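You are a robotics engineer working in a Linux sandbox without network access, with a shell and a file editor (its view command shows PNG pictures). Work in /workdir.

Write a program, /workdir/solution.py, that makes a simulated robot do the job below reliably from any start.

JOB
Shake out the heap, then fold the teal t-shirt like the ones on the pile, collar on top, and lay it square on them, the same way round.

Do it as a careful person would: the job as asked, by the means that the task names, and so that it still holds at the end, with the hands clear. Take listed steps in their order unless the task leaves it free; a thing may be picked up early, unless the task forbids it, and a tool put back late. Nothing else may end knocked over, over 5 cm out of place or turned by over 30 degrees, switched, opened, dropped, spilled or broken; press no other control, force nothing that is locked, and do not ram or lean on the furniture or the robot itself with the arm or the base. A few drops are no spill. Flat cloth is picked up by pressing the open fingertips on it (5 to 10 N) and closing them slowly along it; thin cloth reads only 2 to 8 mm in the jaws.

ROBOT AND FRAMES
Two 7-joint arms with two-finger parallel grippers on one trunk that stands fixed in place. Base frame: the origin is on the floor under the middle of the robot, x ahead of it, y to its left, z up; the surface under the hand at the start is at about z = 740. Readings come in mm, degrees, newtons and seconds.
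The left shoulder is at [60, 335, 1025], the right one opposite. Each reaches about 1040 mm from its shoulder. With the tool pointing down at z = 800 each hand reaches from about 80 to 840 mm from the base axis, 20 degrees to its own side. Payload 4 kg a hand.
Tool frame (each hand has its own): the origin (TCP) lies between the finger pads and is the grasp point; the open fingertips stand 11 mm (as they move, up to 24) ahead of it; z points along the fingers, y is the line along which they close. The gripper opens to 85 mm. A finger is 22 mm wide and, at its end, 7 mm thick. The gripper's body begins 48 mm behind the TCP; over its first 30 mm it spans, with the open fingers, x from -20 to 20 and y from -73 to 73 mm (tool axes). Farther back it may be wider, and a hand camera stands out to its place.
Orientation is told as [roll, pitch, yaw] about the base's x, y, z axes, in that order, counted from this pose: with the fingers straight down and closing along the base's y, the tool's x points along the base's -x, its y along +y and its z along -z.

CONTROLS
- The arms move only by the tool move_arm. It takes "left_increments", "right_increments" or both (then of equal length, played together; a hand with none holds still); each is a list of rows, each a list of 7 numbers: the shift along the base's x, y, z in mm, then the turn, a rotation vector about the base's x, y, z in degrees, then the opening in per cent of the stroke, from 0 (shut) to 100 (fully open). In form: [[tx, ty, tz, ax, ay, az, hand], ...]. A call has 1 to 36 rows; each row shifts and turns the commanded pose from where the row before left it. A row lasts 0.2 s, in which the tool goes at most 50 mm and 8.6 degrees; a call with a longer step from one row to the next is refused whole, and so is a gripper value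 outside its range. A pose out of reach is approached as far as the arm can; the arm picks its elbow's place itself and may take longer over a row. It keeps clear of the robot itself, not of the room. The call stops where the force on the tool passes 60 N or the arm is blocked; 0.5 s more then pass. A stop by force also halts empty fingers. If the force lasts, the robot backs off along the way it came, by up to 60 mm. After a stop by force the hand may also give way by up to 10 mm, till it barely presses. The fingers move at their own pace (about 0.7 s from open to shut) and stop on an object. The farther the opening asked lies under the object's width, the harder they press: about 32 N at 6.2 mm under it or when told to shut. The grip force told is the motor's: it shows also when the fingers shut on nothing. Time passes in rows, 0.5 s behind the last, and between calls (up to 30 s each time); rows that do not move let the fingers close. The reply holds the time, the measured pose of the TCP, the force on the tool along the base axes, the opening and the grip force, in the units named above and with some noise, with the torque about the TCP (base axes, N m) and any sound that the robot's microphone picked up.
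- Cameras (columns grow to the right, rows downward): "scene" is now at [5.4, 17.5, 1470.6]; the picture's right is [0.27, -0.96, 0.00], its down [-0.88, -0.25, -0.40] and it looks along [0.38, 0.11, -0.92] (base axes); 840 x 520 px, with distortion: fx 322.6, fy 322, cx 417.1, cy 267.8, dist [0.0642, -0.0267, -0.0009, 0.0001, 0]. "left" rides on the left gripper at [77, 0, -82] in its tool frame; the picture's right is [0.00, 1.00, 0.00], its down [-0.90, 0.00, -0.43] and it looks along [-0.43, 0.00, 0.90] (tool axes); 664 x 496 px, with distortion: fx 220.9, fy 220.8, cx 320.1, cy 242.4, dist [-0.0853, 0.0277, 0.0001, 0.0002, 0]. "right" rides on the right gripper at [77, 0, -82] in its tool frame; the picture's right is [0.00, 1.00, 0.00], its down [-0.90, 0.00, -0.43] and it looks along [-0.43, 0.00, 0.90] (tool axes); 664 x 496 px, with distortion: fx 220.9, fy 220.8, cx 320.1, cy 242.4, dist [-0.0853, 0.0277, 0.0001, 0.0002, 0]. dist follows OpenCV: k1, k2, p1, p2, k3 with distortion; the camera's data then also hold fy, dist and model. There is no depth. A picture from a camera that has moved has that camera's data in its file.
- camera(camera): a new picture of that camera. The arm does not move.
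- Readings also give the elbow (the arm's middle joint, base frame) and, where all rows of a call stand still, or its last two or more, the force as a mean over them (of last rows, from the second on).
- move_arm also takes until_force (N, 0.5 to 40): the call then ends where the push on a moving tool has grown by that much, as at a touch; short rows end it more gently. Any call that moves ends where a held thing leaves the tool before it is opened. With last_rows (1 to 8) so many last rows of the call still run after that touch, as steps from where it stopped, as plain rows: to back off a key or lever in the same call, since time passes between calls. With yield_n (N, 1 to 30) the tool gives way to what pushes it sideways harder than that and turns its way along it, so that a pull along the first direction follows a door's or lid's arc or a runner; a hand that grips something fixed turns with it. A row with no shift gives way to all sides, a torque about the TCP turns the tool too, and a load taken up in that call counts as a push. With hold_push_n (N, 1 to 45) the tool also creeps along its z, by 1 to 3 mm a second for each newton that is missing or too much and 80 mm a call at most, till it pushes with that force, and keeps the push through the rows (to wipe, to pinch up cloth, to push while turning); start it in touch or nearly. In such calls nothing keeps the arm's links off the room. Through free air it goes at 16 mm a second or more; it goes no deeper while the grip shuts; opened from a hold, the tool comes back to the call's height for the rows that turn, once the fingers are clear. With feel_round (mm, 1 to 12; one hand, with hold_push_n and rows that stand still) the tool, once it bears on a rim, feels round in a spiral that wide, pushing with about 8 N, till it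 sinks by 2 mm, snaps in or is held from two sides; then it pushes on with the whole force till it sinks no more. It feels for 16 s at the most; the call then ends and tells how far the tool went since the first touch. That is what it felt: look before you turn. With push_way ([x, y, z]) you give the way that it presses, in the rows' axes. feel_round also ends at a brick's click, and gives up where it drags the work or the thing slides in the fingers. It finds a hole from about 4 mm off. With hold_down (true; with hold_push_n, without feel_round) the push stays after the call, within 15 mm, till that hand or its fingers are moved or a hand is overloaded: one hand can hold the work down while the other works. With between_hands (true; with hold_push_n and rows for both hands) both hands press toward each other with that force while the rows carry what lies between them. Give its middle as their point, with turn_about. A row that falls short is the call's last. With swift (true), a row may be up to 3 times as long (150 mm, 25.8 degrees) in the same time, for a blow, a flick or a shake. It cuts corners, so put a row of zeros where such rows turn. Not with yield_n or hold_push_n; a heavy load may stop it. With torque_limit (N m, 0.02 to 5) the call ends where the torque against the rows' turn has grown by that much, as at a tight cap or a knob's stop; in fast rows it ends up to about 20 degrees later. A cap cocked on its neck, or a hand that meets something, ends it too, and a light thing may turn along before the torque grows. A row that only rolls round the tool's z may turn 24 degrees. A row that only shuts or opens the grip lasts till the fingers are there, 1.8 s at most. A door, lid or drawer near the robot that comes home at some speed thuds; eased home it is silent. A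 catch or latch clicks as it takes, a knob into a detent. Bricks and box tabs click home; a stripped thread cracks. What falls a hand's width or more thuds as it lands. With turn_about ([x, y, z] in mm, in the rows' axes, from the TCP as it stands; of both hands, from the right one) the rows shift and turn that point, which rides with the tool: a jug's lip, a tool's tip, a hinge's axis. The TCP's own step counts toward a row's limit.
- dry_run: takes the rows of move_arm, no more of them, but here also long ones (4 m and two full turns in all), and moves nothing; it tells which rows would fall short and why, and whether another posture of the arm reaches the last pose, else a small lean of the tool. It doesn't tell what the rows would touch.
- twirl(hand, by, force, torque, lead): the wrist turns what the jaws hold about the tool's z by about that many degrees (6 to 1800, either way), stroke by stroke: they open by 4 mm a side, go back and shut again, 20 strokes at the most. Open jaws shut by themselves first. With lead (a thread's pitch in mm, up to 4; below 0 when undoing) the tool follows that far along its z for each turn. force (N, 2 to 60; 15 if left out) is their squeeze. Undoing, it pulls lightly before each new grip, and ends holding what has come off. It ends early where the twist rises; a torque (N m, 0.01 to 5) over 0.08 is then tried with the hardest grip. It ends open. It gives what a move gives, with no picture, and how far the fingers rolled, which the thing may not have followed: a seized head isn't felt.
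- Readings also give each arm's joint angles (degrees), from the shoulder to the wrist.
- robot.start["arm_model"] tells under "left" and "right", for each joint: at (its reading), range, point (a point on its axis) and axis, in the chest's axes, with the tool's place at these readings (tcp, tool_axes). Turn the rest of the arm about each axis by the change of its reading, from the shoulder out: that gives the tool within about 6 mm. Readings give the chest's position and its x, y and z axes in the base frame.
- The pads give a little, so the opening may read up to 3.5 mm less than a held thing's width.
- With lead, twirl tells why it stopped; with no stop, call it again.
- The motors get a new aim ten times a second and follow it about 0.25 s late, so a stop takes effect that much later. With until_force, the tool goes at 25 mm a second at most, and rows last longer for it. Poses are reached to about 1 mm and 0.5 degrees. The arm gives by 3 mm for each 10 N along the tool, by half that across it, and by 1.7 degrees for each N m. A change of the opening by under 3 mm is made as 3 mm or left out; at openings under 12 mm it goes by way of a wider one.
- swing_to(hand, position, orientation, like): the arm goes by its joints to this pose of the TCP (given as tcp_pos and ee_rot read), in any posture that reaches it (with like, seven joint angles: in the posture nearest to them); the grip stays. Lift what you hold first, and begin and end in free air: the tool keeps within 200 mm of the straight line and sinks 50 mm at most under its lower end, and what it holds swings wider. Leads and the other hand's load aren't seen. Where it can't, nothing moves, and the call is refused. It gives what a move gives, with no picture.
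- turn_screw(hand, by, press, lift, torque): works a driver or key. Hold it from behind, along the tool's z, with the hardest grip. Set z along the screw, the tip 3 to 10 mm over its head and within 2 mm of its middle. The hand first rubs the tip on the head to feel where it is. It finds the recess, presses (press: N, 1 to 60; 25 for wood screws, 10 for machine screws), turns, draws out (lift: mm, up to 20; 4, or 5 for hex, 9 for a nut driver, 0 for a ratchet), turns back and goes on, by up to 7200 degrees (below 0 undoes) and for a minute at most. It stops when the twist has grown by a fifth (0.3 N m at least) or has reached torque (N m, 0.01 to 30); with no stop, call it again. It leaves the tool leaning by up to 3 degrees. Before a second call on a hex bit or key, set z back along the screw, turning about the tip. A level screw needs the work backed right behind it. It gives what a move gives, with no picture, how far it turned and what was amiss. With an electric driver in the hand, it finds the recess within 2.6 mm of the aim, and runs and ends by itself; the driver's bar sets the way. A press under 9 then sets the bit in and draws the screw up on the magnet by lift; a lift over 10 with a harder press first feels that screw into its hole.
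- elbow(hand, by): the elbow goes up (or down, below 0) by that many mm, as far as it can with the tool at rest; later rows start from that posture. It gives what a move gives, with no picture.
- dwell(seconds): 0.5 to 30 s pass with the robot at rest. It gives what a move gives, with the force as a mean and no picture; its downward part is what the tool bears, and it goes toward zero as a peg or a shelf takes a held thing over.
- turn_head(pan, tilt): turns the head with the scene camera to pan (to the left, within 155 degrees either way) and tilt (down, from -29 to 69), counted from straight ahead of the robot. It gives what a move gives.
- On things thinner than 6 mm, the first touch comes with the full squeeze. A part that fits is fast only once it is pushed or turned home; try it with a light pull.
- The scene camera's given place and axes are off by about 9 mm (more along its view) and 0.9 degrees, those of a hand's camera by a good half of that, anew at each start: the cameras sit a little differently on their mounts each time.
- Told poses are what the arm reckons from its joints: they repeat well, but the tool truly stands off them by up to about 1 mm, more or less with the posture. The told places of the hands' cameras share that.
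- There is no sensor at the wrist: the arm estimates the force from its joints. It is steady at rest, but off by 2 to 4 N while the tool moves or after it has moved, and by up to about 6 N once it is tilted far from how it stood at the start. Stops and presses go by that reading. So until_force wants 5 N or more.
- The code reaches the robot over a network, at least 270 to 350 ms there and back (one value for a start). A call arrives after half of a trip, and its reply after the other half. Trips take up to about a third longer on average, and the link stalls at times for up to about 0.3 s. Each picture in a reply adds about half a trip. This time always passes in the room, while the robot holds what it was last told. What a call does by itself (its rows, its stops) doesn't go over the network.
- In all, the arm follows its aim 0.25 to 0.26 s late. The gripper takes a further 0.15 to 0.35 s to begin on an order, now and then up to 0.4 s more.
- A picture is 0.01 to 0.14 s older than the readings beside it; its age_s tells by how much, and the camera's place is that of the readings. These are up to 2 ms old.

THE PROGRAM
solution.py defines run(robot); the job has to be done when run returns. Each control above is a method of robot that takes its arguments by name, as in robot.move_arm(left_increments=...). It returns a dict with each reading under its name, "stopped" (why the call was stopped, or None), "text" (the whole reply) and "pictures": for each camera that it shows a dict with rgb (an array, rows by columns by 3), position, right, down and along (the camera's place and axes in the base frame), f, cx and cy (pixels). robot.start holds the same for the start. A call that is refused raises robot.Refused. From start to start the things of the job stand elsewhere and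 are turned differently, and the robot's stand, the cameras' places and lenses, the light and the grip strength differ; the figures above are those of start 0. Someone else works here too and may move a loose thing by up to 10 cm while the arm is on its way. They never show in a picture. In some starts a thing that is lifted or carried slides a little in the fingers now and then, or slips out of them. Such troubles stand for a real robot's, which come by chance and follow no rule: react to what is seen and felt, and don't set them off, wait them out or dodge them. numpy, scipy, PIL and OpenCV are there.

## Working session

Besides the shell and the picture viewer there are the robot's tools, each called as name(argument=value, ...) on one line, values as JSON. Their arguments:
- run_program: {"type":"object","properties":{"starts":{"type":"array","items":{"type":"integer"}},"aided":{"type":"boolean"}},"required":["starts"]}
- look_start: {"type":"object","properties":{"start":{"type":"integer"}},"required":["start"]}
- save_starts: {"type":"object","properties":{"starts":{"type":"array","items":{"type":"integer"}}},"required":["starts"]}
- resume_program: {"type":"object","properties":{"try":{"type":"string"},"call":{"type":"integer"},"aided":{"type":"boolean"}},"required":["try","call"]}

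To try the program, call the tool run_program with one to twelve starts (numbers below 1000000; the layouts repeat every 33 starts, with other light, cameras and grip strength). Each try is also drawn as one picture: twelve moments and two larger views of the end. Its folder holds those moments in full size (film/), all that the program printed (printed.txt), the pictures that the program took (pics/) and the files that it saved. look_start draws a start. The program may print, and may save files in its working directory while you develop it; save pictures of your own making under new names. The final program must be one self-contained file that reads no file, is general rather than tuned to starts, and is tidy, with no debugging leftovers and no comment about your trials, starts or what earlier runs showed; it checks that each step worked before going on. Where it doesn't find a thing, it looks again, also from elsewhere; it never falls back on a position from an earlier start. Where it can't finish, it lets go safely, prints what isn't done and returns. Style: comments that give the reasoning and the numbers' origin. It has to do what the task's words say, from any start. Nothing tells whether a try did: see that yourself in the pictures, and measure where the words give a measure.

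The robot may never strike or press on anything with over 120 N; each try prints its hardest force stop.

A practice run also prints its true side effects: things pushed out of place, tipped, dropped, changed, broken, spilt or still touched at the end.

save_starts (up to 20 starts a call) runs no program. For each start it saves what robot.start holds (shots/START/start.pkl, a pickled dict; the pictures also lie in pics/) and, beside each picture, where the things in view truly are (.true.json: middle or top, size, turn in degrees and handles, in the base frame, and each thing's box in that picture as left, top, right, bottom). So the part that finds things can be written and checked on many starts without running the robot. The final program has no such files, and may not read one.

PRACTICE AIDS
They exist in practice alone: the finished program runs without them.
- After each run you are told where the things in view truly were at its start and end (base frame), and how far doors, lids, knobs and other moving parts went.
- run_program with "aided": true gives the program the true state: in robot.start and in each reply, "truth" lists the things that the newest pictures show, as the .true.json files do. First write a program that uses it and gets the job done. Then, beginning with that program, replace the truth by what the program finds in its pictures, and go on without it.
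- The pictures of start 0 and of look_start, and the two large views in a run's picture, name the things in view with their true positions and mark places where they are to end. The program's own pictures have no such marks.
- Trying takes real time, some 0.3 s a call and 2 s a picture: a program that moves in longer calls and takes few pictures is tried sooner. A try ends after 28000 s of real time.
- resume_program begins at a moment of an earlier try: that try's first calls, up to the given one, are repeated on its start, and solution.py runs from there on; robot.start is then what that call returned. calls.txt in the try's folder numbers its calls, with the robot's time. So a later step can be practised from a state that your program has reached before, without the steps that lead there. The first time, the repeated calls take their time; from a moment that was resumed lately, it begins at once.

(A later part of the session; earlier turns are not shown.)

```bash
cd /workdir/dev; cat src/e_job.py
```

```text
# ------------------------------------------------------------------ choosing grips

# point: on the cloth's edge.  inward: the way onto the cloth.  depth: how far on it the inner
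# finger stands.  turn: about the size of the hand's yaw.  level: what the fingers come down to.
Grip = namedtuple('Grip', 'point inward depth turn lean level', defaults=[(0, 0), TABLE])


def edge_point(mask, near, inward):
    """Where a finger (22 mm wide) that comes along inward past near first meets the cloth."""
    line = Frame(np.asarray(near, float), heading(inward))
    along, across = np.meshgrid(np.arange(-45, 46), np.arange(-10, 11), indexing='ij')
    met = mask[cells(line.to_base(np.stack([along, across], axis=-1)))].mean(axis=1) > 0.3
    if met[0] or not met.any():
        raise Failed(f'there is no edge of the shirt near {np.round(near)}')
    return line.to_base([met.argmax() - 45, 0])


def corner_point(shirt, near, toward):
    """The outline's outermost point toward a direction, about near; all in the shirt's axes."""
    edge = shirt.frame.to_own(outline(shirt.mask))
    edge = edge[np.linalg.norm(edge - near, axis=1) < 45]
    if not len(edge):
        raise Failed('a corner of the shirt is not where its outline says')
    reach = edge @ toward
    return edge[reach > reach.max() - 2].mean(axis=0)


def farthest_apart(points):
    """The two of the points that lie farthest apart, the left one first."""
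    pair = points[list(np.unravel_index(cdist(points, points).argmax(), 2 * [len(points)]))]
    return pair[np.argsort(-pair[:, 1])]


def extent(shirt):
    return np.linalg.norm(np.subtract(*farthest_apart(outline(shirt.mask)[::3])))


def shoulder_grips(shirt):
    grips = {}
    for hand in HANDS:
        side = SIDE[hand] * np.sign(unit(shirt.frame.angle)[0])
        inward = -unit(shirt.frame.angle + side * 28)       # the shoulders' slope in the outline
        near = shirt.frame.to_base(np.multiply(SHOULDER, [1, side]))
        grips[hand] = Grip(edge_point(shirt.mask, near, inward), inward, 24, 90)
    return grips


def hem_grips(shirt):
    """Slantwise on the hem's corners, where front and back are sewn together."""
    grips = {}
    for hand in HANDS:
        side = SIDE[hand] * np.sign(unit(shirt.frame.angle)[0])
        corner = corner_point(shirt, np.multiply(HEM_CORNER, [1, side]), [-1, side])
        grips[hand] = Grip(shirt.frame.to_base(corner), unit(shirt.frame.angle - side * 45), 32, 135)
    return grips


def sleeve_grips(shirt):
    """On the sleeves of a shirt that lies folded along the line from a hem corner to the opposite
    sleeve.  The other sleeve is its third corner, 520 mm from the one and 350 from the hem."""
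    edge = outline(shirt.mask)[::3]
    ends = farthest_apart(edge)
    third = edge[cdist(edge, ends).sum(axis=1).argmax()]
    sleeve = max(ends, key=lambda end: np.linalg.norm(end - third))
    return {hand: tip_grip(shirt, tip) for hand, tip in zip(HANDS, farthest_apart(np.array([sleeve, third])))}


def tip_grip(shirt, tip):
    """On a point that stands out of the outline, closing toward the cloth next to it."""
    cloth = points_of(shirt.mask)
    nearby = cloth[np.linalg.norm(cloth - tip, axis=1) < 50].mean(axis=0)
    return Grip(tip, unit(heading(nearby - tip)), 32, 180)


def folded_outline(low=-np.inf, high=np.inf, hem=0, top=np.inf):
    """The shirt's outline once all beyond these v (low, high) and u (hem, top) is folded in."""
    return np.clip(dense(OPEN_SHIRT), [hem, low], [top, high])


# ------------------------------------------------------------------ the job

class Job:
    def __init__(self, robot):
        self.arms = Arms(robot)
        self.scene = Scene(robot, self.arms)
        self.left_to_do = ['shaking out', 'folding', 'laying on the pile']

    def work(self):
        """Whatever goes amiss, the shirt is let go and shaken out afresh."""
        self.scene.survey()
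        stages = list(zip(self.left_to_do, (self.shake_out, self.fold, self.lay_on_pile)))
        for rounds_left in reversed(range(8)):
            try:
                for done, (_, stage) in enumerate(stages):
                    self.left_to_do = [name for name, _ in stages[done:]]
                    stage()
                off = self.scene.check_on_pile()
                print(f'The shirt lies folded on the pile, within {off:.0f} mm of its edges and size.')
                return
            except Failed as why:
                if not rounds_left:
                    raise
                print(f'Beginning again, as {why}.')
                self.let_go()

    def let_go(self):
        """Lowers what the hands hold onto free table, opens them and parks them."""
        now = {hand: self.arms.pose(hand) for hand in HANDS}
        holding = [now[hand].tips for hand in HANDS if self.arms.holds(hand)]
        if holding:
            x, y, z = np.mean(holding, axis=0)
            ways = [(0, 0, TABLE + 25 - z)]
            if z > TABLE + 200 or y < self.scene.pile_outline()[:, 1].max():
                # Clear of the pile, then down along a slope, so that the cloth lies drawn out.
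                high, aside = max(0, TABLE + 290 - z), -np.mean([p.tips[1] for p in now.values()])
                ways = [(0, 0, high), (600 - x, aside, high), (400 - x, aside, TABLE + 25 - z)]
            with suppress(Failed):      # cloth that slips out on the way is let go as well
                self.arms.move(*[{hand: shifted(now[hand], way) for hand in HANDS} for way in ways], pace=30)
        self.arms.release({hand: np.zeros(2) for hand in HANDS}, gap=AJAR)
        self.arms.withdraw()

    # -------------------------------------------------------------- gripping

    def set_down(self, targets, force, watch=True):
        """Presses the fingertips on the cloth; returns False if it was seen to move meanwhile."""
        self.arms.approach(targets)
        if watch and not self.scene.undisturbed():
            return False
        self.arms.move(targets)
        self.arms.press(targets, force)
        return not watch or self.scene.undisturbed()

    def pinch(self, grips, force=7, margin=14, watch=True):
        """Takes hold of the cloth's edge, the outer finger beginning margin before it.

        Returns whether all hands hold; if not, they are open again.
        """
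        span, down = max(grip.depth for grip in grips.values()) + margin, {}
        for hand, grip in grips.items():
            yaw = nearest_turn(heading(grip.inward) - 90, SIDE[hand] * grip.turn, 180)
            down[hand] = pose(grip.point + grip.inward * (grip.depth - span / 2),
                              grip.level + 7, yaw, grip.lean, span)
        if not self.set_down(down, force, watch):
            return False
        self.arms.sweep_shut({hand: grip.inward for hand, grip in grips.items()}, force)
        if all(map(self.arms.holds, grips)):
            return True
        self.arms.release({hand: -grip.inward for hand, grip in grips.items()})
        return False

    def take_hold(self, look, choose_grips, **options):
        """Looks, chooses the grips and pinches, until all hands hold."""
        for _ in range(4):
            shirt = look()
            grips = choose_grips(shirt)
            if self.pinch(grips, **options):
                return shirt, grips
            print('The shirt was moved or the fingers missed it; looking again.')
            self.arms.withdraw()
        raise Failed('the fingers do not get hold of the shirt')

    def free_edge(self, shirt):
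        """The points of the shirt's outline at which a hand has room."""
        edge, table = outline(shirt.mask)[::3], self.scene.table
        edge = edge[np.all((edge > (table.front + 40, table.right + 90))
                           & (edge < (table.back - 60, table.left - 60)), axis=1)]
        if not len(edge):
            raise Failed('the shirt lies where the hands have no room')
        return edge

    def end_grips(self, shirt):
        return {hand: tip_grip(shirt, end) for hand, end in zip(HANDS, farthest_apart(self.free_edge(shirt)))}

    def single_grip(self, shirt):
        """On the shirt's left end.  A compact heap is so tall that only the side toward the
        camera shows where it truly is."""
        edge, middle = self.free_edge(shirt), middle_of(shirt.mask)
        tip = farthest_apart(edge)[0]
        if extent(shirt) < 330:
            tip = edge[(np.linalg.norm(edge - middle, axis=1) - 0.6 * edge @ unit(heading(middle))).argmax()]
        # Fingers that open 46 mm may come down on the pile.
        on_pile = grown(painted(self.scene.pile_outline()), 30)[cells(tip)]
        grip = tip_grip(shirt, tip)._replace(level=self.scene.pile.top if on_pile else TABLE)
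        return {'left' if tip[1] > -100 else 'right': grip}

    # -------------------------------------------------------------- shaking out

    def shake_out(self):
        """Leaves the shirt smooth and face down, its collar near."""
        self.arms.park(90)
        shirt = self.scene.find_shirt()
        # Hung by the shoulders as they lie, it lands face down only if it is face up with the
        # collar far or face down with the collar near.  Untangling swaps its left and right.
        if shirt.misfit > OPEN or shirt.face_up != (abs(shirt.frame.angle) < 90):
            self.untangle()
        # 4 mm more on each side takes the sag out of the cloth between the hands.
        self.hang(shoulder_grips, 90, wider=4)
        self.smooth()

    def untangle(self):
        """Hung from any point, a shirt's lowest point is a hem corner or a sleeve; hung from that,
        it is the opposite one.  Hung from both, it shows both sleeves; from those, its hem."""
        for _ in range(4):
            self.draw_out()
            # Hem corner and sleeve lie 545 mm apart, less what curls at either end.
            if extent(self.scene.find_shirt()) > 450:
                break
        self.hang(self.end_grips, 180, wider=-8)
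        topless = folded_outline(top=SLEEVE_TIP[0])
        if self.scene.find_shirt(topless).misfit > OPEN:
            self.hang(sleeve_grips, 180, wider=0)
        if self.scene.find_shirt(topless).misfit > 2 * OPEN:
            raise Failed('the hem does not show')
        self.hang(hem_grips, 135, wider=2, shape=topless)

    def draw_out(self):
        """Shakes the shirt in one hand and lays it slantwise, its lowest point far on the left."""
        def look():
            self.arms.park(180)
            return self.scene.find_shirt()

        (hand,) = self.take_hold(look, self.single_grip, watch=False)[1]
        table, other = self.scene.table, OTHER[hand]
        begin = np.array([table.back - 70, table.left - 100 if hand == 'left' else 40])
        end = np.array([table.front + 170, -100])

        def at(part, height):
            return {hand: pose(begin + part * (end - begin), TABLE + height, SIDE[hand] * 135)}

        # The left hand has less room to step aside, for the cabinet.
        self.arms.move({other: shifted(self.arms.parked(other), [0, 60 if other == 'left' else -200, 0])})
        self.arms.carry({hand: shifted(self.arms.pose(hand), [0, 0, 200 * (hand == 'right') + 60])}, pace=30)
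        self.arms.carry(at(0.25, 570), at(0.2, 540), at(0.25, 570), at(0, 560))
        self.arms.carry(at(0, 520), at(0.32, 410), at(0.6, 280), at(0.8, 150), at(0.95, 50), at(1, 15), pace=35)
        self.arms.release({hand: unit(heading(end - begin))})
        self.arms.withdraw()

    def hang(self, choose_grips, turn, wider, shape=OPEN_SHIRT):
        """Lifts the shirt with both hands, shakes it and draws it down toward the robot."""
        self.arms.park(turn)
        self.take_hold(lambda: self.scene.find_shirt(shape), choose_grips)
        held, table = {hand: self.arms.pose(hand) for hand in HANDS}, self.scene.table
        across = held['left'].tips - held['right'].tips
        half, swing = np.linalg.norm(across) / 2 + wider, 90 - heading(across)
        # As near the middle as leaves room for a finger between the sleeve and the pile,
        # and for a hand between the other sleeve and the cabinet.
        middle = min(max(0, self.scene.pile_outline()[:, 1].max() + SLEEVE_TIP[1] + 40),
                     table.left - SLEEVE_TIP[1] - 80)

        def at(from_wall, height, lean=0):
            return {hand: pose((table.back - from_wall, middle + SIDE[hand] * half), TABLE + height,
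                               held[hand].yaw + swing, (lean, 0)) for hand in HANDS}

        self.arms.carry({hand: shifted(now, [0, 0, 40]) for hand, now in held.items()}, pace=21)
        # It hangs 365 mm below the fingers.  They point ahead, or the wrists would be out of reach.
        self.arms.carry(at(255, 440, 30), *[at(225, 410, 30), at(255, 440, 30)] * 2)
        # The hem touches down before the wall.  From there the hands stay so far from it that
        # the cloth is just taut and draws the hem along by some 6 cm, which smooths it.
        self.arms.carry(at(62, 395, 42), at(62, 372, 42), at(112, 340, 36), at(175, 300, 28),
                        at(274, 240, 15), pace=30)
        self.arms.carry(at(337, 180, 8), at(402, 110), at(450, 40), at(470, 10), pace=28)
        self.arms.release({hand: np.array([-0.3, 0]) for hand in HANDS})
        self.arms.withdraw()

    def smooth(self):
        """The part above the grips flops over while the shirt hangs and lands with a pleat behind
        it.  One hand holds the hem down while the other draws that pleat out at the neck; then
        both stroke the shoulders toward the robot and a little apart."""
        self.arms.park(180)
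        for _ in range(6):
            shirt = self.scene.expect('an open shirt', OPEN_SHIRT, OPEN)
            if shirt.face_up:
                raise Failed('the shirt has landed face up')
            way = unit(shirt.frame.angle)
            hem = edge_point(shirt.mask, shirt.frame.origin, way)
            neck = edge_point(shirt.mask, shirt.frame.to_base(NECK) - 10 * way, -way)
            slack = NECK[0] - (neck - hem) @ way
            if slack > 7:
                targets = {'left': pose(hem + 70 * way, TABLE + 6, 180, (12, 0), 66),
                           'right': pose(neck - 30 * way, TABLE + 6, -180, gap=66)}
                # The knit gives a little; stretched much further it rises in wrinkles lengthwise.
                shifts = {'left': 0 * way, 'right': (slack + 6) * way}
            else:
                shoulders = {hand: shirt.frame.to_base([420, -SIDE[hand] * 115]) for hand in HANDS}
                targets = {hand: pose(edge_point(shirt.mask, near, -way) - 34 * way,
                                      TABLE + 8, SIDE[hand] * 180, gap=50)
                           for hand, near in shoulders.items()}
                # This also brings the hem to where both hands reach it with upright fingers.
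                travel = max(15, hem[0] - (self.scene.table.back - 142))
                shifts = {hand: travel * way + (0, SIDE[hand] * 5) for hand in HANDS}
            stroked = self.set_down(targets, 6)
            if stroked:
                self.arms.stroke(shifts, 6)
                self.arms.lift_off(HANDS)
            self.arms.withdraw()
            if stroked and slack <= 7:
                return
        raise Failed('the shirt does not lie smooth')

    # -------------------------------------------------------------- folding

    def fold(self):
        # The side folds open by a few millimetres when the packet is lifted.
        half = self.scene.pile.width / 2 - 4
        # The sleeve's seam makes a wide bend that takes up more cloth; the second one, lying
        # over the first, opens more.
        self.fold_side('left', OPEN_SHIRT, half + 1, half + 14)
        self.fold_side('right', folded_outline(low=-half), half + 1, half + 7)
        self.fold_hem(folded_outline(-half, half))

    def fold_side(self, far, shape, hem_crease, sleeve_crease):
        """Folds one side in, about a line this far from the middle at the hem and at the sleeve.
        The hand of that side takes the hem's corner, the other the sleeve."""
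        near = OTHER[far]
        side = -SIDE[far]       # with the collar near, v runs to the robot's right

        def look():
            # The near arm crosses under the far one, whose elbow makes room for it.
            self.arms.park(180)
            self.arms.take_posture(far, ELBOW_OUT)
            return self.scene.expect('a shirt that lies flat', shape, 30)

        def ends(shirt):
            inward = unit(shirt.frame.angle - side * 90)
            hem = corner_point(shirt, np.multiply(HEM_CORNER, [1, side]), [-1, side])
            tip = corner_point(shirt, np.multiply(SLEEVE_TIP, [1, side]), [0, side])
            # The whole width of the finger is to be on the cloth; the sleeve's tip is pointed.
            return {far: Grip(edge_point(shirt.mask, shirt.frame.to_base(hem + [18, 0]), inward),
                              inward, 22, 180, (15, 0)),
                    near: Grip(shirt.frame.to_base(tip), inward, 30, 180)}

        shirt, grips = self.take_hold(look, ends)
        crease = {far: hem_crease, near: sleeve_crease}
        held = {hand: self.arms.pose(hand) for hand in grips}

        def swung(angle):
            """On an ellipse, so that the flap stays slack and does not lift the rest.  The fingers
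            tip toward the crease, as the flap hangs from them."""
            step = {}
            for hand, now in held.items():
                radius = side * shirt.frame.to_own(now.tips[:2])[1] - crease[hand]
                (cosine, sine), inward = unit(angle), grips[hand].inward
                step[hand] = pose(now.tips[:2] + inward * radius * (1 - cosine),
                                  TABLE + 7 + 11 * angle / 180 + 0.75 * radius * sine, now.yaw,
                                  grips[hand].lean - inward * min(angle / 3, 25 if hand == near else 15))
            return step

        self.arms.carry(*map(swung, range(15, 91, 15)))
        self.arms.carry(*map(swung, range(105, 181, 15)))
        self.arms.release({hand: grip.inward for hand, grip in grips.items()})
        self.arms.withdraw()

    def fold_hem(self, shape):
        """Folds the hem up to just short of the neck, where it stays hidden."""
        depth = 38      # the hem's four layers need a deep grip

        def hem(shirt):
            inward, across = shirt.frame.axes
            # The hands stand as near each other as their bodies allow, leaning apart.  Leaning
            # ahead keeps the outer finger on the table while the inner one is on the cloth.
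            return {hand: Grip(edge_point(shirt.mask, shirt.frame.to_base([0, -SIDE[hand] * 56]), inward),
                               inward, depth, 270, 6 * SIDE[hand] * across + 8 * inward, TABLE + 3)
                    for hand in HANDS}

        self.arms.park(270)
        shirt, grips = self.take_hold(lambda: self.scene.expect('a strip', shape, 25, CLOTH + 4), hem,
                                      force=9, margin=16)
        way = unit(shirt.frame.angle)
        neck = edge_point(shirt.mask, shirt.frame.to_base(NECK), -way)
        held = {hand: self.arms.pose(hand) for hand in HANDS}
        # The hem lands past the fingers by the grip's depth; 11 mm short of the neck, it makes
        # the packet as long as those on the pile.
        length = (neck - (held['left'].tips + held['right'].tips)[:2] / 2) @ way - depth - 11

        def swung(part):
            """Low enough for the strip to stay slack; it ends above the folded sleeves."""
            gone = part * length
            height = 7 + 21 * part + min(1.2 * gone, 0.34 * length, length - gone)
            return {hand: pose(now.tips[:2] + way * gone, TABLE + height, now.yaw, grips[hand].lean)
                    for hand, now in held.items()}

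        self.arms.carry(*map(swung, (0.05, 0.285, 0.5)), pace=30)
        self.arms.carry(*map(swung, (0.66, 1)), pace=30)
        self.arms.release({hand: way for hand in HANDS}, sweep=45)
        self.arms.withdraw()

    # -------------------------------------------------------------- laying on the pile

    def lay_on_pile(self):
        """Lifts the packet by its fold, which holds all its layers, and draws it onto the pile."""
        scene, fold = self.scene, NECK[0] / 2
        shape = folded_outline(-scene.pile.width / 2, scene.pile.width / 2, fold)

        def fold_grips(shirt):
            inward = unit(shirt.frame.angle)
            edges = {hand: edge_point(shirt.mask, shirt.frame.to_base([fold, -SIDE[hand] * 62]), inward)
                     for hand in HANDS}
            # Grips on a line square to the packet let it hang straight.
            middle = (edges['left'] + edges['right']) / 2
            return {hand: Grip(edge + inward * ((middle - edge) @ inward), inward, 34, 270, 5 * inward)
                    for hand, edge in edges.items()}

        shirt, _ = self.take_hold(lambda: scene.expect('a packet', shape, 25, CLOTH + 8), fold_grips,
                                  force=9, margin=18)
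        left, right = [self.arms.pose(hand).tips[:2] for hand in HANDS]
        start = Frame((left + right) / 2, nearest_turn(shirt.frame.angle + 180, 0))
        half = np.linalg.norm(left - right) / 2
        along = start.to_own(points_of(shirt.mask))[:, 0]
        hanging, length = -along.min(), np.ptp(along)

        def at(frame, u, z, lean=(0, 0)):
            return {hand: pose(frame.to_base([u, SIDE[hand] * half]), z, frame.angle + SIDE[hand] * 270, lean)
                    for hand in HANDS}

        def over_pile(part, height):
            """The hands after this part of their way along the pile.  The collar is set down
            12 mm too far and drawn home, so that it trails and does not curl under."""
            frame = scene.pile.frame
            # The right hand's camera stands out by 92 mm, 90 mm up: it leans away from the wall.
            room = frame.to_base([[130, -half], [-140, -half]])[:, 1].min() - scene.table.right - 15
            aside = next((angle for angle in range(40) if unit(angle) @ [92, -90] <= room), 40)
            return at(frame, length / 2 + 12 - part * (hanging + 12), scene.pile.top + height, (0, -aside))

        self.arms.carry(at(start, -5, TABLE + 40), at(start, -25, TABLE + 100), pace=30)
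        self.arms.carry(at(start, -70, TABLE + 190), pace=30)
        for _ in range(4):
            # Once with the whole pile in view, and again at the last moment.
            self.arms.carry(at(start, -70, TABLE + 290), pace=30)
            scene.pile_stands(scene.eyes.take('scene'))
            self.arms.carry(over_pile(-0.05, hanging + 50), over_pile(-0.05, hanging + 20), pace=35)
            if scene.pile_stands(scene.eyes.take('scene')):
                break
        else:
            raise Failed('the pile does not stay in one place')
        # On an arc that keeps the packet just taut; it is 20 mm thick at the fold.
        self.arms.carry(over_pile(0.1, hanging - 16), over_pile(0.525, 0.6 * hanging), pace=20)
        self.arms.carry(over_pile(0.875, 48), over_pile(1, 20), pace=20)
        self.arms.release({hand: -unit(scene.pile.frame.angle) for hand in HANDS}, gap=AJAR, sweep=30)
        self.arms.withdraw()


def run(robot):
    job = Job(robot)
    try:
        job.work()
    except (Failed, Blocked, robot.Refused) as why:
        print(f'Not done: {", ".join(job.left_to_do)}; {why}.')
        try:
            job.let_go()
        except (Failed, Blocked, robot.Refused):
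            job.arms.open_in_place()
```

```bash
cd /workdir/dev; cat build.py; cat wrap.py; cat heap0.py; cat h1.py; cat end.py; cat sq.py
```

```text
"""build.py final | build.py [from=RUN call=N] [first=K] [last=K] [script=FILE]"""
import sys,glob,pickle
src=''.join(open(p).read() for p in sorted(glob.glob('/workdir/dev/src/*.py')))
if sys.argv[1:]!=['final']:
    A=dict(a.split('=') for a in sys.argv[1:]); C={k:int(A[k]) for k in('first','last','call') if k in A}
    if 'from' in A: C['state']=pickle.load(open(f"/workdir/runs/{A[chr(102)+chr(114)+chr(111)+chr(109)]}/state.pkl",'rb'))
    if 'script' in A: C['script']=open(A['script']).read()
    src+=f'\nCFG={C!r}\n'+open('/workdir/dev/wrap.py').read()
open('/workdir/solution.py','w').write(src); compile(src,'s','exec')


# ======================================================= practice wrapper
import time as _time, pickle as _pickle, traceback as _tb, sys as _sys
_LOG=open('log.txt','w'); _T0=_time.time()
def log(*a): print(*a,file=_LOG,flush=True)
def _r(x,n=0): 
    x=np.round(np.array(x,float),n); return (x if n else x.astype(int)).tolist()
class Spy:
    def __init__(s,robot): s._r=robot; s.start=robot.start; s.Refused=robot.Refused; s.truth=None; s.n=CFG.get('call',0); s.minel=0
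    def __getattr__(s,name):
        f=getattr(s._r,name)
        def call(**kw):
            fr=_sys._getframe(1); st=[]
            while fr and len(st)<5:
                if fr.f_code.co_name not in('play','<lambda>','<listcomp>','<dictcomp>','wrapped'): st.append(fr.f_code.co_name)
                fr=fr.f_back
            l=f(**kw); s.n+=1+(name=='elbow')*0
            if l.get('truth'): s.truth={t['name']:t for t in l['truth']}
            head=f"#{s.n} {l.get('clock',0):.0f}s {_time.time()-_T0:.0f}r {name} {'<'.join(st[:3])} {kw.get('camera','')} {l.get('stopped') or ''}"
            if name=='camera':
                t=(s.truth or {}).get('teal t-shirt') if l.get('truth') else None
                log(head,*([[_r(c) for c in t['own_corners']],'neck',_r(t['neck']),'c',_r(t['centre']),'top',t['top_z'],'open',t['lies_open']] if t else []))
            else:
                log(head,*[f"\n    {h[0]} p{_r(l[h+'_tcp_pos'])} r{_r(l[h+'_ee_rot'])} f{_r(l[h+'_force'])} gap{l[h+'_finger_gap']} gf{l[h+'_grasp_force']:.0f} j{_r(l[h+'_joint angles'])} el{_r(l[h+'_elbow'])}" for h in HANDS if name!='move_arm' or h+'_increments' in kw])
                s.minel=min(s.minel,l['right_elbow'][1]) if s.n>8 else 0
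            return l
        return call
def _hook(cls,name,after):
    f=getattr(cls,name)
    def wrapped(self,*a,**k):
        r=f(self,*a,**k); after(self,r,*a); return r
    setattr(cls,name,wrapped)
def _both(*a): print(*a); log(*a)
_hook(Scene,'find_shirt',lambda j,r,*a:log(f'   shirt {_r(r.frame.origin)} {r.frame.angle:.1f} misfit {r.misfit:.0f} area {r.mask.sum()} up {r.face_up}'))
_hook(Eyes,'calibrate',lambda e,r,*a:log(f'   calib {r:.2f}',{k:_r(v,1) for k,v in e.error.items()}))
def _state(j,*a):
    p=j.pile; t=(j.robot.truth or {}).get('folded pink t-shirt')
    log(f'pile {_r(p.frame.origin)} a{p.frame.angle:.1f} top{p.top:.0f} w{p.width:.0f} table {_r(j.table)}', f"true {_r(t['centre'])} {t['yaw']+90}" if t else '')
    _pickle.dump(dict(error={k:v.tolist() for k,v in j.eyes.error.items()},tint={k:list(map(float,v)) for k,v in j.eyes.tint.items()},table=list(map(float,j.table)),
        pile=[p.frame.origin.tolist(),float(p.frame.angle),float(p.top),float(p.width)]),open('state.pkl','wb'))
_hook(Scene,'survey',_state)
for _n in('untangle','draw_out','hang','smooth','fold_side','fold_hem','lay_on_pile','let_go'):
    _hook(Job,_n,lambda j,r,*a,_n=_n:log(f'== {_n} done at call {j.arms.robot.n}, {j.arms.last["clock"]:.0f}s, {_time.time()-_T0:.0f}r'))
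_print=print
def print(*a,**k):
    _print(*a,**k)
    if not k: _print('!!',*a,file=_LOG,flush=True)
def _both(*a): print(*a)
_run=run
def run(robot):
    spy=Spy(robot)
    if 'state' in CFG:
        def survey(c):
            S=CFG['state']; c.eyes.error={k:np.array(v) for k,v in S['error'].items()}; c.eyes.tint=S['tint']; c.table=Table(*S['table'])
            c.pile=Pile(Frame(np.array(S['pile'][0]),S['pile'][1]),*S['pile'][2:]); _state(c)
        Scene.survey=survey
    if 'script' in CFG:
        j=Job(spy); j.scene.survey(); j.scene.survey=lambda:0; G=globals(); G.update(j=j,spy=spy)
        try: exec(CFG['script'],G)
        except (Failed,Blocked,robot.Refused) as why: print('Not done:',why); log(_tb.format_exc())
    else: _run(spy)
    spy.camera(camera='scene'); log('right elbow min y',spy.minel)
def make_heap(j):
    rs=np.random.RandomState(int(abs(spy.start['left_tcp_pos'][0])*10))
    j.arms.park(180); sh=j.scene.find_shirt(); uv=[rs.uniform(60,380),rs.uniform(-110,110)]; p=sh.frame.to_base(uv); h='left' if p[1]>0 else 'right'
    j.pinch({h:Grip(p,unit(rs.uniform(50,130)),36,180)})
    now=j.arms.pose(h); j.arms.move({h:shifted(now,[0,0,60])},pace=21)
    j.arms.move({OTHER[h]:shifted(j.arms.parked(OTHER[h]),[0,-SIDE[h]*150,0])})
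    xy=(rs.uniform(450,560),rs.uniform(-60,80)); j.arms.move({h:pose(xy,TABLE+480,now.yaw)},{h:pose(xy,TABLE+300,now.yaw+rs.uniform(-60,60))},{h:pose(xy,TABLE+150,now.yaw)})
    j.arms.release({h:np.zeros(2)},gap=50); j.arms.withdraw(); log('== heap at call',spy.n)
def make_heap(j):
    rs=np.random.RandomState(int(abs(spy.start['left_tcp_pos'][0])*10))
    j.arms.park(180); sh=j.scene.find_shirt(); uv=[rs.uniform(60,380),rs.uniform(-110,110)]; p=sh.frame.to_base(uv); h='left' if p[1]>0 else 'right'
    j.pinch({h:Grip(p,unit(rs.uniform(50,130)),36,180)})
    now=j.arms.pose(h); j.arms.move({h:shifted(now,[0,0,60])},pace=21)
    j.arms.move({OTHER[h]:shifted(j.arms.parked(OTHER[h]),[0,-SIDE[h]*150,0])})
    xy=(rs.uniform(450,560),rs.uniform(-60,80)); j.arms.move({h:pose(xy,TABLE+480,now.yaw)},{h:pose(xy,TABLE+300,now.yaw+rs.uniform(-60,60))},{h:pose(xy,TABLE+150,now.yaw)})
    j.arms.release({h:np.zeros(2)},gap=50); j.arms.withdraw(); log('== heap at call',spy.n)
make_heap(j)
for k in range(2):
    try:
        j.shake_out(); j.scene.find_shirt(); print('open after round',k,spy.n); break
    except Failed as why:
        print('round',k,why,spy.n); j.let_go()
"""end.py RUNGLOB... : the end from the right camera (pile outline red) and from the scene camera"""
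exec(open('/workdir/dev/off.py').read())
import re
ims=[]
for d in sum([sorted(glob.glob(f'/workdir/runs/{a}*')) for a in sys.argv[1:]],[]):
    run=os.path.basename(d); T=open(d+'/log.txt').read()
    if 'lay_on_pile done' not in T: print(run,'not done'); continue
    E,S=eyes_of(run); r=[]
    F=Frame(np.array(S['pile'][0]),S['pile'][1]); last=lambda n:pic(run,os.path.basename(sorted(glob.glob(f'{d}/pics/*_{n}.png'))[-1])[:3])
    k=solid(E.view(last('right'),798).teal); uv=F.to_own(points_of(k)); (cx,cy),(a,b),t=cv2.minAreaRect(uv.astype('f4'))
    if t>45: a,b,t=b,a,t-90
    print(f'{run:16s} u {uv[:,0].min():.0f}..{uv[:,0].max():.0f} v {uv[:,1].min():.0f}..{uv[:,1].max():.0f} rect {a:.0f}x{b:.0f} turn {t:.1f} fill {k.sum()/a/b:.2f}',re.findall(r'neck .*',T)[-1:] )
    im,mp=patch(E.top_view(last('right'),798),F,-150,150,-140,140,1.); cv2.polylines(im,[mp(FOLDED_SHIRT)],True,(0,0,255),1); r.append(im)
    im,mp=patch(E.top_view(last('scene'),785),F,-150,150,-150,130,1.); r.append(im)
    im=(255*(np.hstack(r)/255.)**.75).astype('u1'); cv2.putText(im,run,(5,16),0,.55,(0,0,255),2); ims.append(im)
n=2 if len(ims)<5 else 3
if len(ims)==1:n=1
while len(ims)%n: ims.append(ims[0]*0)
cv2.imwrite('/workdir/dev/s.jpg',np.vstack([np.hstack(ims[i:i+n]) for i in range(0,len(ims),n)]),[1,88])
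"""sq.py RUN[:a:b] ... : one row a run of small top views at find_shirt"""
exec(open('/workdir/dev/off.py').read())
import re
rows=[];W,H=(200,180);s=3.6;N=8
for a in sys.argv[1:]:
  g,*sel=a.split(':')
  for d in sorted(glob.glob(f'/workdir/runs/{g}*')):
    run=os.path.basename(d); E,S=eyes_of(run)
    cams=[l for l in open(d+'/log.txt') if re.match(r'#\d+ .* camera .* scene',l)]
    fs=sorted(glob.glob(d+'/pics/*_scene.png'))[-len(cams):]
    L=[(l.split()[0],f) for l,f in zip(cams,fs) if ('find_shirt' in l or 'take<sight<find_s' in l)]
    if sel: L=L[int(sel[0]):int(sel[1])]
    ims=[]; prev=None
    for n,f in L:
        c=pic(run,os.path.basename(f)[:3]); k=solid(E.view(c).teal)
        if prev is not None and (k^prev).sum()<.06*k.sum(): continue
        prev=k; top=E.top_view(c,744); im,mp=patch(top,Frame(np.array([510,10]),0),-H*s/2,H*s/2,-W*s/2,W*s/2,s/2)
        g=np.median(top[k][:,1]); im=np.clip((cv2.resize(im,(W,H),interpolation=cv2.INTER_AREA).astype('f4')*(130/g)-130)*1.4+130,0,255).astype('u1')
        cv2.putText(im,f'{run[9:]} {n}',(5,H-6),0,.45,(0,0,255),1); ims.append(im)
    while len(ims)%N: ims.append(ims[0]*0)
    rows+=[np.hstack(ims[i:i+N]) for i in range(0,len(ims),N)]
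cv2.imwrite('/workdir/dev/s.jpg',np.vstack(rows),[1,85])
```

```bash
cd /workdir/dev; python3 build.py; wc -l ../solution.py
```

```text
1184 ../solution.py
```

run_program(starts=[1018,1019,1020,1021])

```text
start 1018: the program ran to its end; ended at 199 s after 110 calls; force stops 1, the hardest at 60 N; side effects: none; picture: runs/046_start1018/film.png
truly, at the start (base frame, mm): teal t-shirt middle [499.0, -7.0, 742.0], its own corners (two of the hem, then the upper outer ends) [[239.0, 109.0, 742.0], [306.0, -217.0, 742.0], [662.0, -231.0, 743.0], [560.0, 263.0, 743.0]], the middle of its top edge [698.0, 34.0, 742.0], 100% lying open; folded pink t-shirt middle [390.0, -417.0, 771.0], turned -84.0 degrees; folded yellow t-shirt middle [392.0, -422.0, 750.0], turned -87.0 degrees
truly, at the end (base frame, mm): teal t-shirt middle [569.0, 98.0, 750.0], its own corners (two of the hem, then the upper outer ends) [[378.0, -97.0, 753.0], [622.0, 66.0, 759.0], [764.0, 213.0, 745.0], [584.0, 152.0, 771.0]], the middle of its top edge [602.0, 219.0, 742.0], 46% lying open; folded pink t-shirt middle [390.0, -417.0, 771.0], turned -84.0 degrees; folded yellow t-shirt middle [392.0, -422.0, 750.0], turned -87.0 degrees
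Beginning again, as the shirt strays 89 mm from the outline of an open shirt.
Not done: shaking out, folding, laying on the pile; a move was stopped: stopped in row 3 (left hand): the force on the tool passed its limit at 60 N (the readings are from after the stop); the commanded pose is now the measured one.

start 1019: the program ran to its end; ended at 1643 s after 919 calls; force stops 0; side effects: none; picture: runs/046_start1019/film.png
truly, at the start (base frame, mm): teal t-shirt middle [497.0, 72.0, 742.0], its own corners (two of the hem, then the upper outer ends) [[304.0, 282.0, 742.0], [237.0, -44.0, 742.0], [559.0, -197.0, 743.0], [657.0, 297.0, 741.0]], the middle of its top edge [696.0, 32.0, 742.0], 100% lying open; folded pink t-shirt middle [515.0, -367.0, 771.0], turned -82.0 degrees; folded yellow t-shirt middle [517.0, -371.0, 750.0], turned -84.0 degrees
truly, at the end (base frame, mm): teal t-shirt middle [490.0, 28.0, 746.0], its own corners (two of the hem, then the upper outer ends) [[707.0, -133.0, 742.0], [707.0, 187.0, 744.0], [341.0, 182.0, 754.0], [353.0, -129.0, 747.0]], the middle of its top edge [434.0, 28.0, 746.0], 77% lying open; folded pink t-shirt middle [515.0, -367.0, 771.0], turned -82.0 degrees; folded yellow t-shirt middle [517.0, -371.0, 750.0], turned -84.0 degrees
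Beginning again, as the shirt strays 81 mm from the outline of an open shirt.
The shirt was moved or the fingers missed it; looking again.
The shirt was moved or the fingers missed it; looking again.
The shirt was moved or the fingers missed it; looking again.
Beginning again, as the shirt strays 76 mm from the outline of an open shirt.
The shirt was moved or the fingers missed it; looking again.
Beginning again, as the shirt strays 72 mm from the outline of an open shirt.
The shirt was moved or the fingers missed it; looking again.
Beginning again, as the shirt strays 71 mm from the outline of an open shirt.
Beginning again, as the shirt strays 74 mm from the outline of an open shirt.
Beginning again, as the hem does not show.
Beginning again, as the hem does not show.
Not done: shaking out, folding, laying on the pile; the shirt strays 72 mm from the outline of an open shirt.

start 1020: the program ran to its end; ended at 1383 s after 764 calls; force stops 0; side effects: none; picture: runs/046_start1020/film.png
truly, at the start (base frame, mm): teal t-shirt middle [491.0, 48.0, 742.0], its own corners (two of the hem, then the upper outer ends) [[281.0, 241.0, 742.0], [242.0, -90.0, 742.0], [575.0, -216.0, 743.0], [634.0, 285.0, 743.0]], the middle of its top edge [693.0, 25.0, 742.0], 100% lying open; folded pink t-shirt middle [377.0, -336.0, 771.0], turned -93.0 degrees; folded yellow t-shirt middle [375.0, -348.0, 750.0], turned -96.0 degrees
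truly, at the end (base frame, mm): teal t-shirt middle [476.0, 42.0, 746.0], its own corners (two of the hem, then the upper outer ends) [[663.0, -143.0, 746.0], [689.0, 161.0, 743.0], [339.0, 209.0, 746.0], [347.0, -71.0, 769.0]], the middle of its top edge [440.0, 60.0, 746.0], 73% lying open; folded pink t-shirt middle [377.0, -336.0, 771.0], turned -93.0 degrees; folded yellow t-shirt middle [375.0, -348.0, 750.0], turned -96.0 degrees
Beginning again, as the shirt strays 87 mm from the outline of an open shirt.
Beginning again, as the shirt strays 78 mm from the outline of an open shirt.
Beginning again, as the shirt strays 87 mm from the outline of an open shirt.
Beginning again, as the hem does not show.
Beginning again, as a corner of the shirt is not where its outline says.
Beginning again, as a corner of the shirt is not where its outline says.
Beginning again, as the hem does not show.
Not done: shaking out, folding, laying on the pile; the shirt strays 98 mm from the outline of an open shirt.

start 1021: the program ran to its end; ended at 1677 s after 914 calls; force stops 0; side effects: none; picture: runs/046_start1021/film.png
truly, at the start (base frame, mm): teal t-shirt middle [462.0, -52.0, 742.0], its own corners (two of the hem, then the upper outer ends) [[228.0, 111.0, 742.0], [233.0, -222.0, 742.0], [580.0, -303.0, 743.0], [573.0, 202.0, 743.0]], the middle of its top edge [665.0, -49.0, 742.0], 100% lying open; folded pink t-shirt middle [445.0, -491.0, 771.0], turned -89.0 degrees; folded yellow t-shirt middle [444.0, -499.0, 750.0], turned -92.0 degrees
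truly, at the end (base frame, mm): teal t-shirt middle [472.0, 16.0, 746.0], its own corners (two of the hem, then the upper outer ends) [[688.0, -139.0, 742.0], [684.0, 178.0, 748.0], [330.0, 176.0, 757.0], [340.0, -189.0, 756.0]], the middle of its top edge [418.0, 25.0, 747.0], 79% lying open; folded pink t-shirt middle [445.0, -491.0, 771.0], turned -89.0 degrees; folded yellow t-shirt middle [444.0, -499.0, 750.0], turned -92.0 degrees
Beginning again, as the shirt strays 89 mm from the outline of an open shirt.
The shirt was moved or the fingers missed it; looking again.
Beginning again, as the shirt strays 74 mm from the outline of an open shirt.
The shirt was moved or the fingers missed it; looking again.
Beginning again, as the hem does not show.
Beginning again, as the shirt strays 73 mm from the outline of an open shirt.
Beginning again, as the shirt strays 89 mm from the outline of an open shirt.
The shirt was moved or the fingers missed it; looking again.
Beginning again, as there is no edge of the shirt near [654. 225.].
Beginning again, as the hem does not show.
Not done: shaking out, folding, laying on the pile; the shirt strays 69 mm from the outline of an open shirt.
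```

```bash
cd /workdir/dev; grep -v '^    ' ../runs/046_start1019/log.txt | head -70; python3 sq.py 046:0:6
```

```text
#1 1s 1r turn_head survey<work<run   
#2 3s 6r move_arm move<park<survey   
#3 5s 7r elbow raise_elbows<park<survey   
#4 7s 9r elbow raise_elbows<park<survey   
#5 17s 13r swing_to take_posture<survey<work   
#6 27s 18r swing_to take_posture<survey<work   
#7 28s 19r move_arm move<park<survey   
#8 29s 19r move_arm move<park<survey   
#9 30s 20r elbow raise_elbows<park<survey   
#10 31s 20r elbow raise_elbows<park<survey   
#11 0s 22r camera take<survey<work left 
#12 0s 23r camera take<survey<work right 
#13 33s 23r move_arm move<park<survey   
#14 36s 25r move_arm move<park<survey   
#15 37s 26r elbow raise_elbows<park<survey   
#16 38s 26r elbow raise_elbows<park<survey   
#17 0s 27r camera take<survey<work left 
#18 0s 28r camera take<survey<work right 
#19 40s 29r move_arm move<park<survey   
#20 45s 31r move_arm move<park<survey   
#21 46s 32r elbow raise_elbows<park<survey   
#22 47s 33r elbow raise_elbows<park<survey   
#23 0s 33r camera take<survey<work left 
#24 0s 34r camera take<survey<work right 
#25 0s 36r camera take<sight<survey scene 
   calib 0.63 {'left': [0.7, -4.4, 1.3, -0.2, -0.4, 0.4], 'right': [-0.7, 1.2, 3.1, -0.3, -0.2, 0.4], 'scene': [-7.2, 8.3, -6.9, 0.7, -0.3, 0.4]}
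#26 0s 39r camera take<sight<find_pile scene 
#27 54s 40r move_arm move<over<find_pile   
#28 0s 41r camera take<over<find_pile right 
#29 56s 42r move_arm move<park<over   
#30 57s 43r elbow raise_elbows<park<over   
#31 58s 44r elbow raise_elbows<park<over   
pile [515, -369] a8.8 top777 w180 table [202, 826, 504, -540] 
#32 60s 46r move_arm move<park<shake_out   
#33 63s 48r move_arm move<park<shake_out   
#34 64s 49r elbow raise_elbows<park<shake_out   
#35 65s 49r elbow raise_elbows<park<shake_out   
#36 0s 51r camera take<sight<find_shirt scene 
   shirt [270, 120] -11.9 misfit 2 area 158613 up True
#37 67s 52r move_arm move<park<hang   
#38 68s 53r move_arm move<park<hang   
#39 69s 53r elbow raise_elbows<park<hang   
#40 70s 54r elbow raise_elbows<park<hang   
#41 0s 55r camera take<sight<find_shirt scene 
   shirt [270, 120] -11.9 misfit 3 area 158618 up True
#42 73s 57r move_arm move<approach<set_down   
#43 75s 58r move_arm move<approach<set_down   
#44 0s 60r camera take<undisturbed<set_down scene 
#45 77s 62r move_arm move<set_down<pinch   
#46 78s 67r move_arm press<set_down<pinch   
#47 0s 69r camera take<undisturbed<set_down scene 
#48 81s 80r move_arm sweep_shut<pinch<take_hold   
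#49 82s 85r move_arm move<carry<hang   
#50 87s 100r move_arm move<carry<hang   
#51 92s 114r move_arm move<carry<hang   
#52 96s 125r move_arm move<carry<hang   
#53 99s 134r move_arm move<release<hang   
#54 100s 135r move_arm move<withdraw<hang   
#55 101s 136r move_arm move<withdraw<hang   
#56 103s 137r move_arm move<park<withdraw   
#57 104s 138r elbow raise_elbows<park<withdraw   
#58 105s 139r elbow raise_elbows<park<withdraw   
== hang done at call 58, 105s, 139r
#59 106s 139r move_arm move<park<smooth   
#60 108s 141r move_arm move<park<smooth   
#61 110s 141r elbow raise_elbows<park<smooth   
#62 110s 142r elbow raise_elbows<park<smooth   
#63 0s 143r camera take<sight<find_shirt scene 
   shirt [721, 36] 179.8 misfit 81 area 129761 up False
!! Beginning again, as the shirt strays 81 mm from the outline of an open shirt.
```

View /workdir/dev/s.jpg

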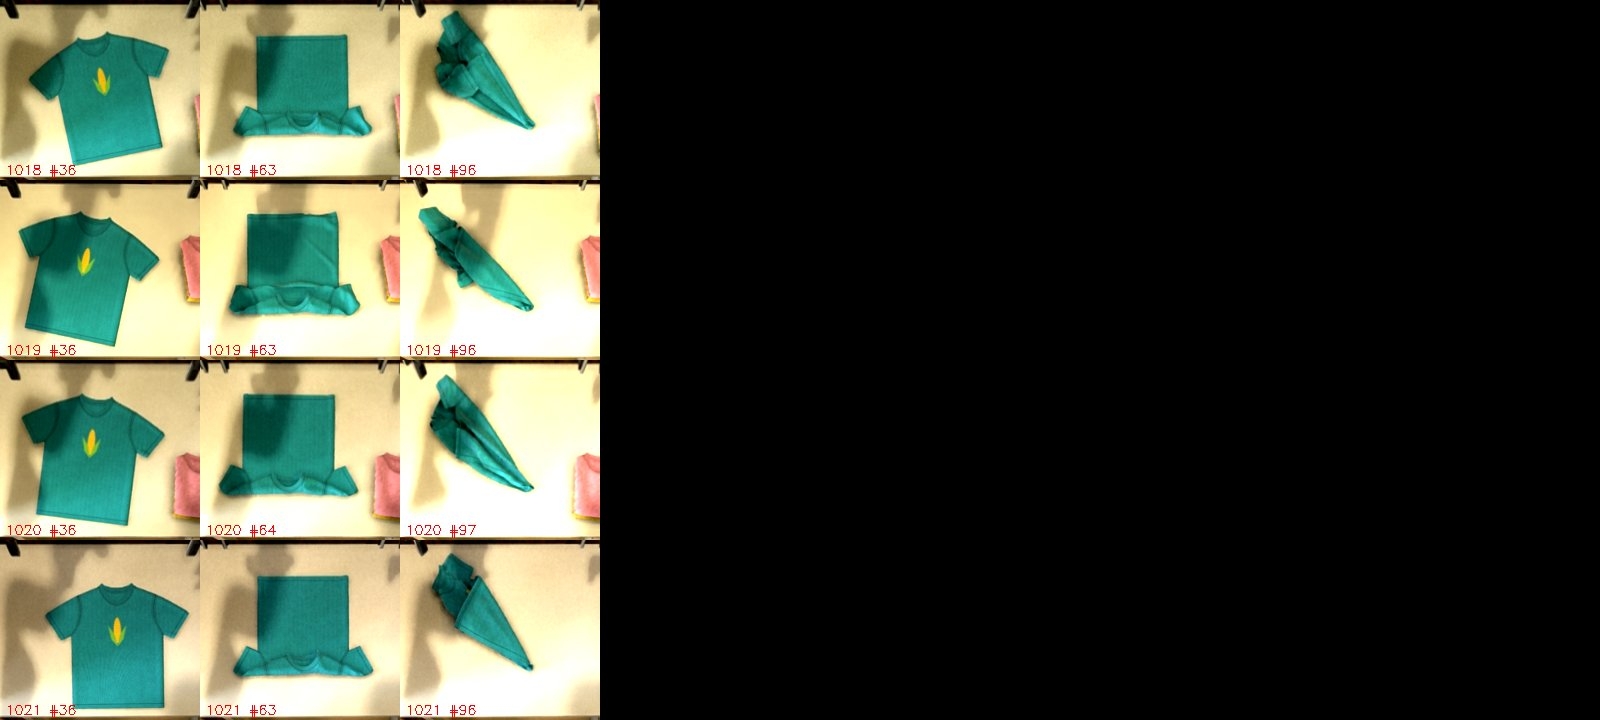

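```bash
cd /workdir/dev; ls old/ old/v042; grep -n "def hang" -A48 old/v042/*job*.py | head -120; grep -n "def shoulder" -A22 old/v042/*job*.py; grep -n "def shake_out" -A32 old/v042/*job*.py
```

```text
old/:
v038
v042

old/v042:
a_head.py
b_eyes.py
c_arms.py
d_job.py
188:        def shoulders(shirt):
189-            grips = {}
190-            for hand in HANDS:
191-                side = SIDE[hand] * np.sign(unit(shirt.frame.angle)[0])
192-                inward = -unit(shirt.frame.angle + side * slope)
193-                near = shirt.frame.to_base(np.multiply(SHOULDER, [1, side]))
194-                grips[hand] = Grip(edge_point(shirt.mask, near, inward), inward, 24, 90)
195-            return grips
196-
197-        self.arms.park(90)
198-        self.take_hold(lambda: self.expect('an open shirt', OPEN_SHIRT, 40, range(0, 360, 20)), shoulders)
199-        held = {hand: self.arms.pose(hand) for hand in HANDS}
200-        half = np.linalg.norm(held['left'].tips - held['right'].tips) / 2
201-        # As near the middle as leaves room for a finger between the sleeve and the pile,
202-        # and for a hand between the other sleeve and the cabinet.
203-        span = SLEEVE_TIP[1]
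204-        middle = min(max(0, self.pile.frame.to_base(FOLDED_SHIRT)[:, 1].max() + span + 40), self.table.left - span - 80)
205-
206-        def at(from_wall, height, lean=0):
207-            # 4 mm wider on each side takes the sag out of the cloth between the hands.
208-            return {hand: pose((self.table.back - from_wall, middle + SIDE[hand] * (half + 4)),
209-                               TABLE + height, SIDE[hand] * (90 - slope), (lean, 0)) for hand in HANDS}
210-
184:    def shake_out(self):
185-        """Lifts the shirt by the shoulders, shakes it and lays it face down, collar near."""
186-        slope = 28      # of the shoulders' edge in the shirt's outline
187-
188-        def shoulders(shirt):
189-            grips = {}
190-            for hand in HANDS:
191-                side = SIDE[hand] * np.sign(unit(shirt.frame.angle)[0])
192-                inward = -unit(shirt.frame.angle + side * slope)
193-                near = shirt.frame.to_base(np.multiply(SHOULDER, [1, side]))
194-                grips[hand] = Grip(edge_point(shirt.mask, near, inward), inward, 24, 90)
195-            return grips
196-
197-        self.arms.park(90)
198-        self.take_hold(lambda: self.expect('an open shirt', OPEN_SHIRT, 40, range(0, 360, 20)), shoulders)
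199-        held = {hand: self.arms.pose(hand) for hand in HANDS}
200-        half = np.linalg.norm(held['left'].tips - held['right'].tips) / 2
201-        # As near the middle as leaves room for a finger between the sleeve and the pile,
202-        # and for a hand between the other sleeve and the cabinet.
203-        span = SLEEVE_TIP[1]
204-        middle = min(max(0, self.pile.frame.to_base(FOLDED_SHIRT)[:, 1].max() + span + 40), self.table.left - span - 80)
205-
206-        def at(from_wall, height, lean=0):
207-            # 4 mm wider on each side takes the sag out of the cloth between the hands.
208-            return {hand: pose((self.table.back - from_wall, middle + SIDE[hand] * (half + 4)),
209-                               TABLE + height, SIDE[hand] * (90 - slope), (lean, 0)) for hand in HANDS}
210-
211-        self.arms.carry({hand: shifted(now, [0, 0, 40]) for hand, now in held.items()}, pace=21)
212-        # It hangs 365 mm below the fingers.  They point ahead, or the wrists would be out of reach.
213-        self.arms.carry(at(255, 440, 30), *[at(225, 410, 30), at(255, 440, 30)] * 2)
214-        # The hem touches down before the wall.  From there the hands stay so far from it that
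215-        # the cloth is just taut and draws the hem along by some 6 cm, which smooths it.
216-        self.arms.carry(at(62, 395, 42), at(62, 372, 42), at(112, 340, 36), at(175, 300, 28),
```

```bash
cd /workdir/dev; grep -A2 -E '^#(4[2-9]|5[0-4]) ' ../runs/046_start1019/log.txt | grep -v '^--' | cut -c1-150; echo; grep -n "hang" ../runs/042_start1004/log.txt | head -20
```

```text
#42 73s 57r move_arm move<approach<set_down   
    l p[679, 225, 954] r[0, 0, 106] f[-2, 0, -1] gap38.8 gf0 j[6, 49, -10, 48, 8, 83, 61] el[378, 303, 1299] 
    r p[603, -141, 954] r[0, 0, -130] f[0, 1, 1] gap38.8 gf0 j[15, 41, -9, 64, 6, 76, 27] el[327, -265, 1343]
#43 75s 58r move_arm move<approach<set_down   
    l p[679, 225, 824] r[0, 0, 106] f[-1, 0, 1] gap38.8 gf0 j[5, 55, -10, 60, 9, 65, 59] el[405, 303, 1265] 
    r p[602, -143, 824] r[0, 0, -130] f[1, 0, 0] gap38.8 gf0 j[14, 48, -8, 76, 7, 56, 26] el[364, -257, 1306]
#44 0s 60r camera take<undisturbed<set_down scene 
#45 77s 62r move_arm move<set_down<pinch   
    l p[679, 225, 769] r[0, 0, 106] f[0, 0, 2] gap38.8 gf0 j[5, 59, -10, 63, 9, 58, 59] el[420, 303, 1241] 
    r p[603, -142, 770] r[0, 0, -130] f[1, 0, 0] gap38.8 gf0 j[15, 53, -8, 77, 8, 50, 26] el[385, -249, 1280]
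#46 78s 67r move_arm press<set_down<pinch   
    l p[679, 225, 766] r[0, 0, 106] f[0, 1, 5] gap39.2 gf0 j[5, 60, -10, 63, 10, 58, 59] el[421, 303, 1239] 
    r p[603, -142, 764] r[0, 0, -130] f[0, -1, 6] gap39.2 gf1 j[15, 53, -8, 77, 8, 50, 26] el[388, -250, 1276]
#47 0s 69r camera take<undisturbed<set_down scene 
#48 81s 80r move_arm sweep_shut<pinch<take_hold   
    l p[664, 220, 767] r[0, 0, 106] f[0, 1, 5] gap2.8 gf5 j[6, 58, -10, 67, 10, 55, 58] el[413, 301, 1252] 
    r p[592, -131, 766] r[0, 0, -130] f[2, -1, 6] gap3.6 gf5 j[17, 52, -7, 80, 8, 48, 23] el[380, -240, 1283]
#49 82s 85r move_arm move<carry<hang   
    l p[662, 220, 802] r[0, 0, 106] f[-1, 0, -1] gap2.8 gf5 j[6, 55, -10, 66, 9, 60, 58] el[402, 303, 1269] 
    r p[589, -131, 802] r[0, 0, -130] f[0, 1, -1] gap3.6 gf5 j[16, 49, -8, 79, 8, 53, 24] el[365, -245, 1302]
#50 87s 100r move_arm move<carry<hang   
    l p[562, 217, 1197] r[-27, 13, 115] f[-1, 0, -1] gap2.8 gf4 j[10, 8, -10, 78, 12, 66, 41] el[114, 326, 1442] 
    r p[561, -150, 1197] r[27, 14, -115] f[1, 1, 0] gap3.2 gf5 j[20, 11, -10, 74, 17, 69, 30] el[137, -308, 1438]
#51 92s 114r move_arm move<carry<hang   
    l p[545, 216, 1002] r[-13, 7, 117] f[0, 0, -1] gap2.8 gf4 j[8, 19, -11, 95, 10, 53, 40] el[193, 318, 1424] 
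    r p[546, -150, 1003] r[13, 7, -118] f[1, 1, -1] gap3.2 gf5 j[16, 22, -11, 90, 13, 56, 30] el[210, -293, 1416]
#52 96s 125r move_arm move<carry<hang   
    l p[356, 217, 773] r[0, 0, 118] f[0, 0, 2] gap2.8 gf4 j[16, 32, -7, 131, 12, 18, 29] el[277, 275, 1381] 
    r p[356, -150, 772] r[0, 0, -118] f[0, 1, 0] gap3.2 gf5 j[25, 34, -8, 125, 13, 21, 17] el[276, -236, 1374]
#53 99s 134r move_arm move<release<hang   
    l p[350, 217, 843] r[0, 0, 118] f[0, 0, -2] gap23.7 gf0 j[11, 21, -12, 128, 8, 32, 32] el[206, 306, 1419] 
    r p[349, -150, 843] r[0, 0, -118] f[2, -1, -2] gap24.4 gf0 j[22, 24, -13, 123, 10, 34, 20] el[218, -273, 1411]
#54 100s 135r move_arm move<withdraw<hang   
    l p[350, 217, 843] r[0, 0, 118] f[0, 0, -2] gap23.7 gf0 j[11, 21, -12, 128, 8, 32, 32] el[207, 306, 1418] 
    r p[349, -150, 842] r[0, 0, -119] f[2, -1, -2] gap24.4 gf0 j[22, 24, -13, 123, 10, 34, 20] el[219, -273, 1410]
```

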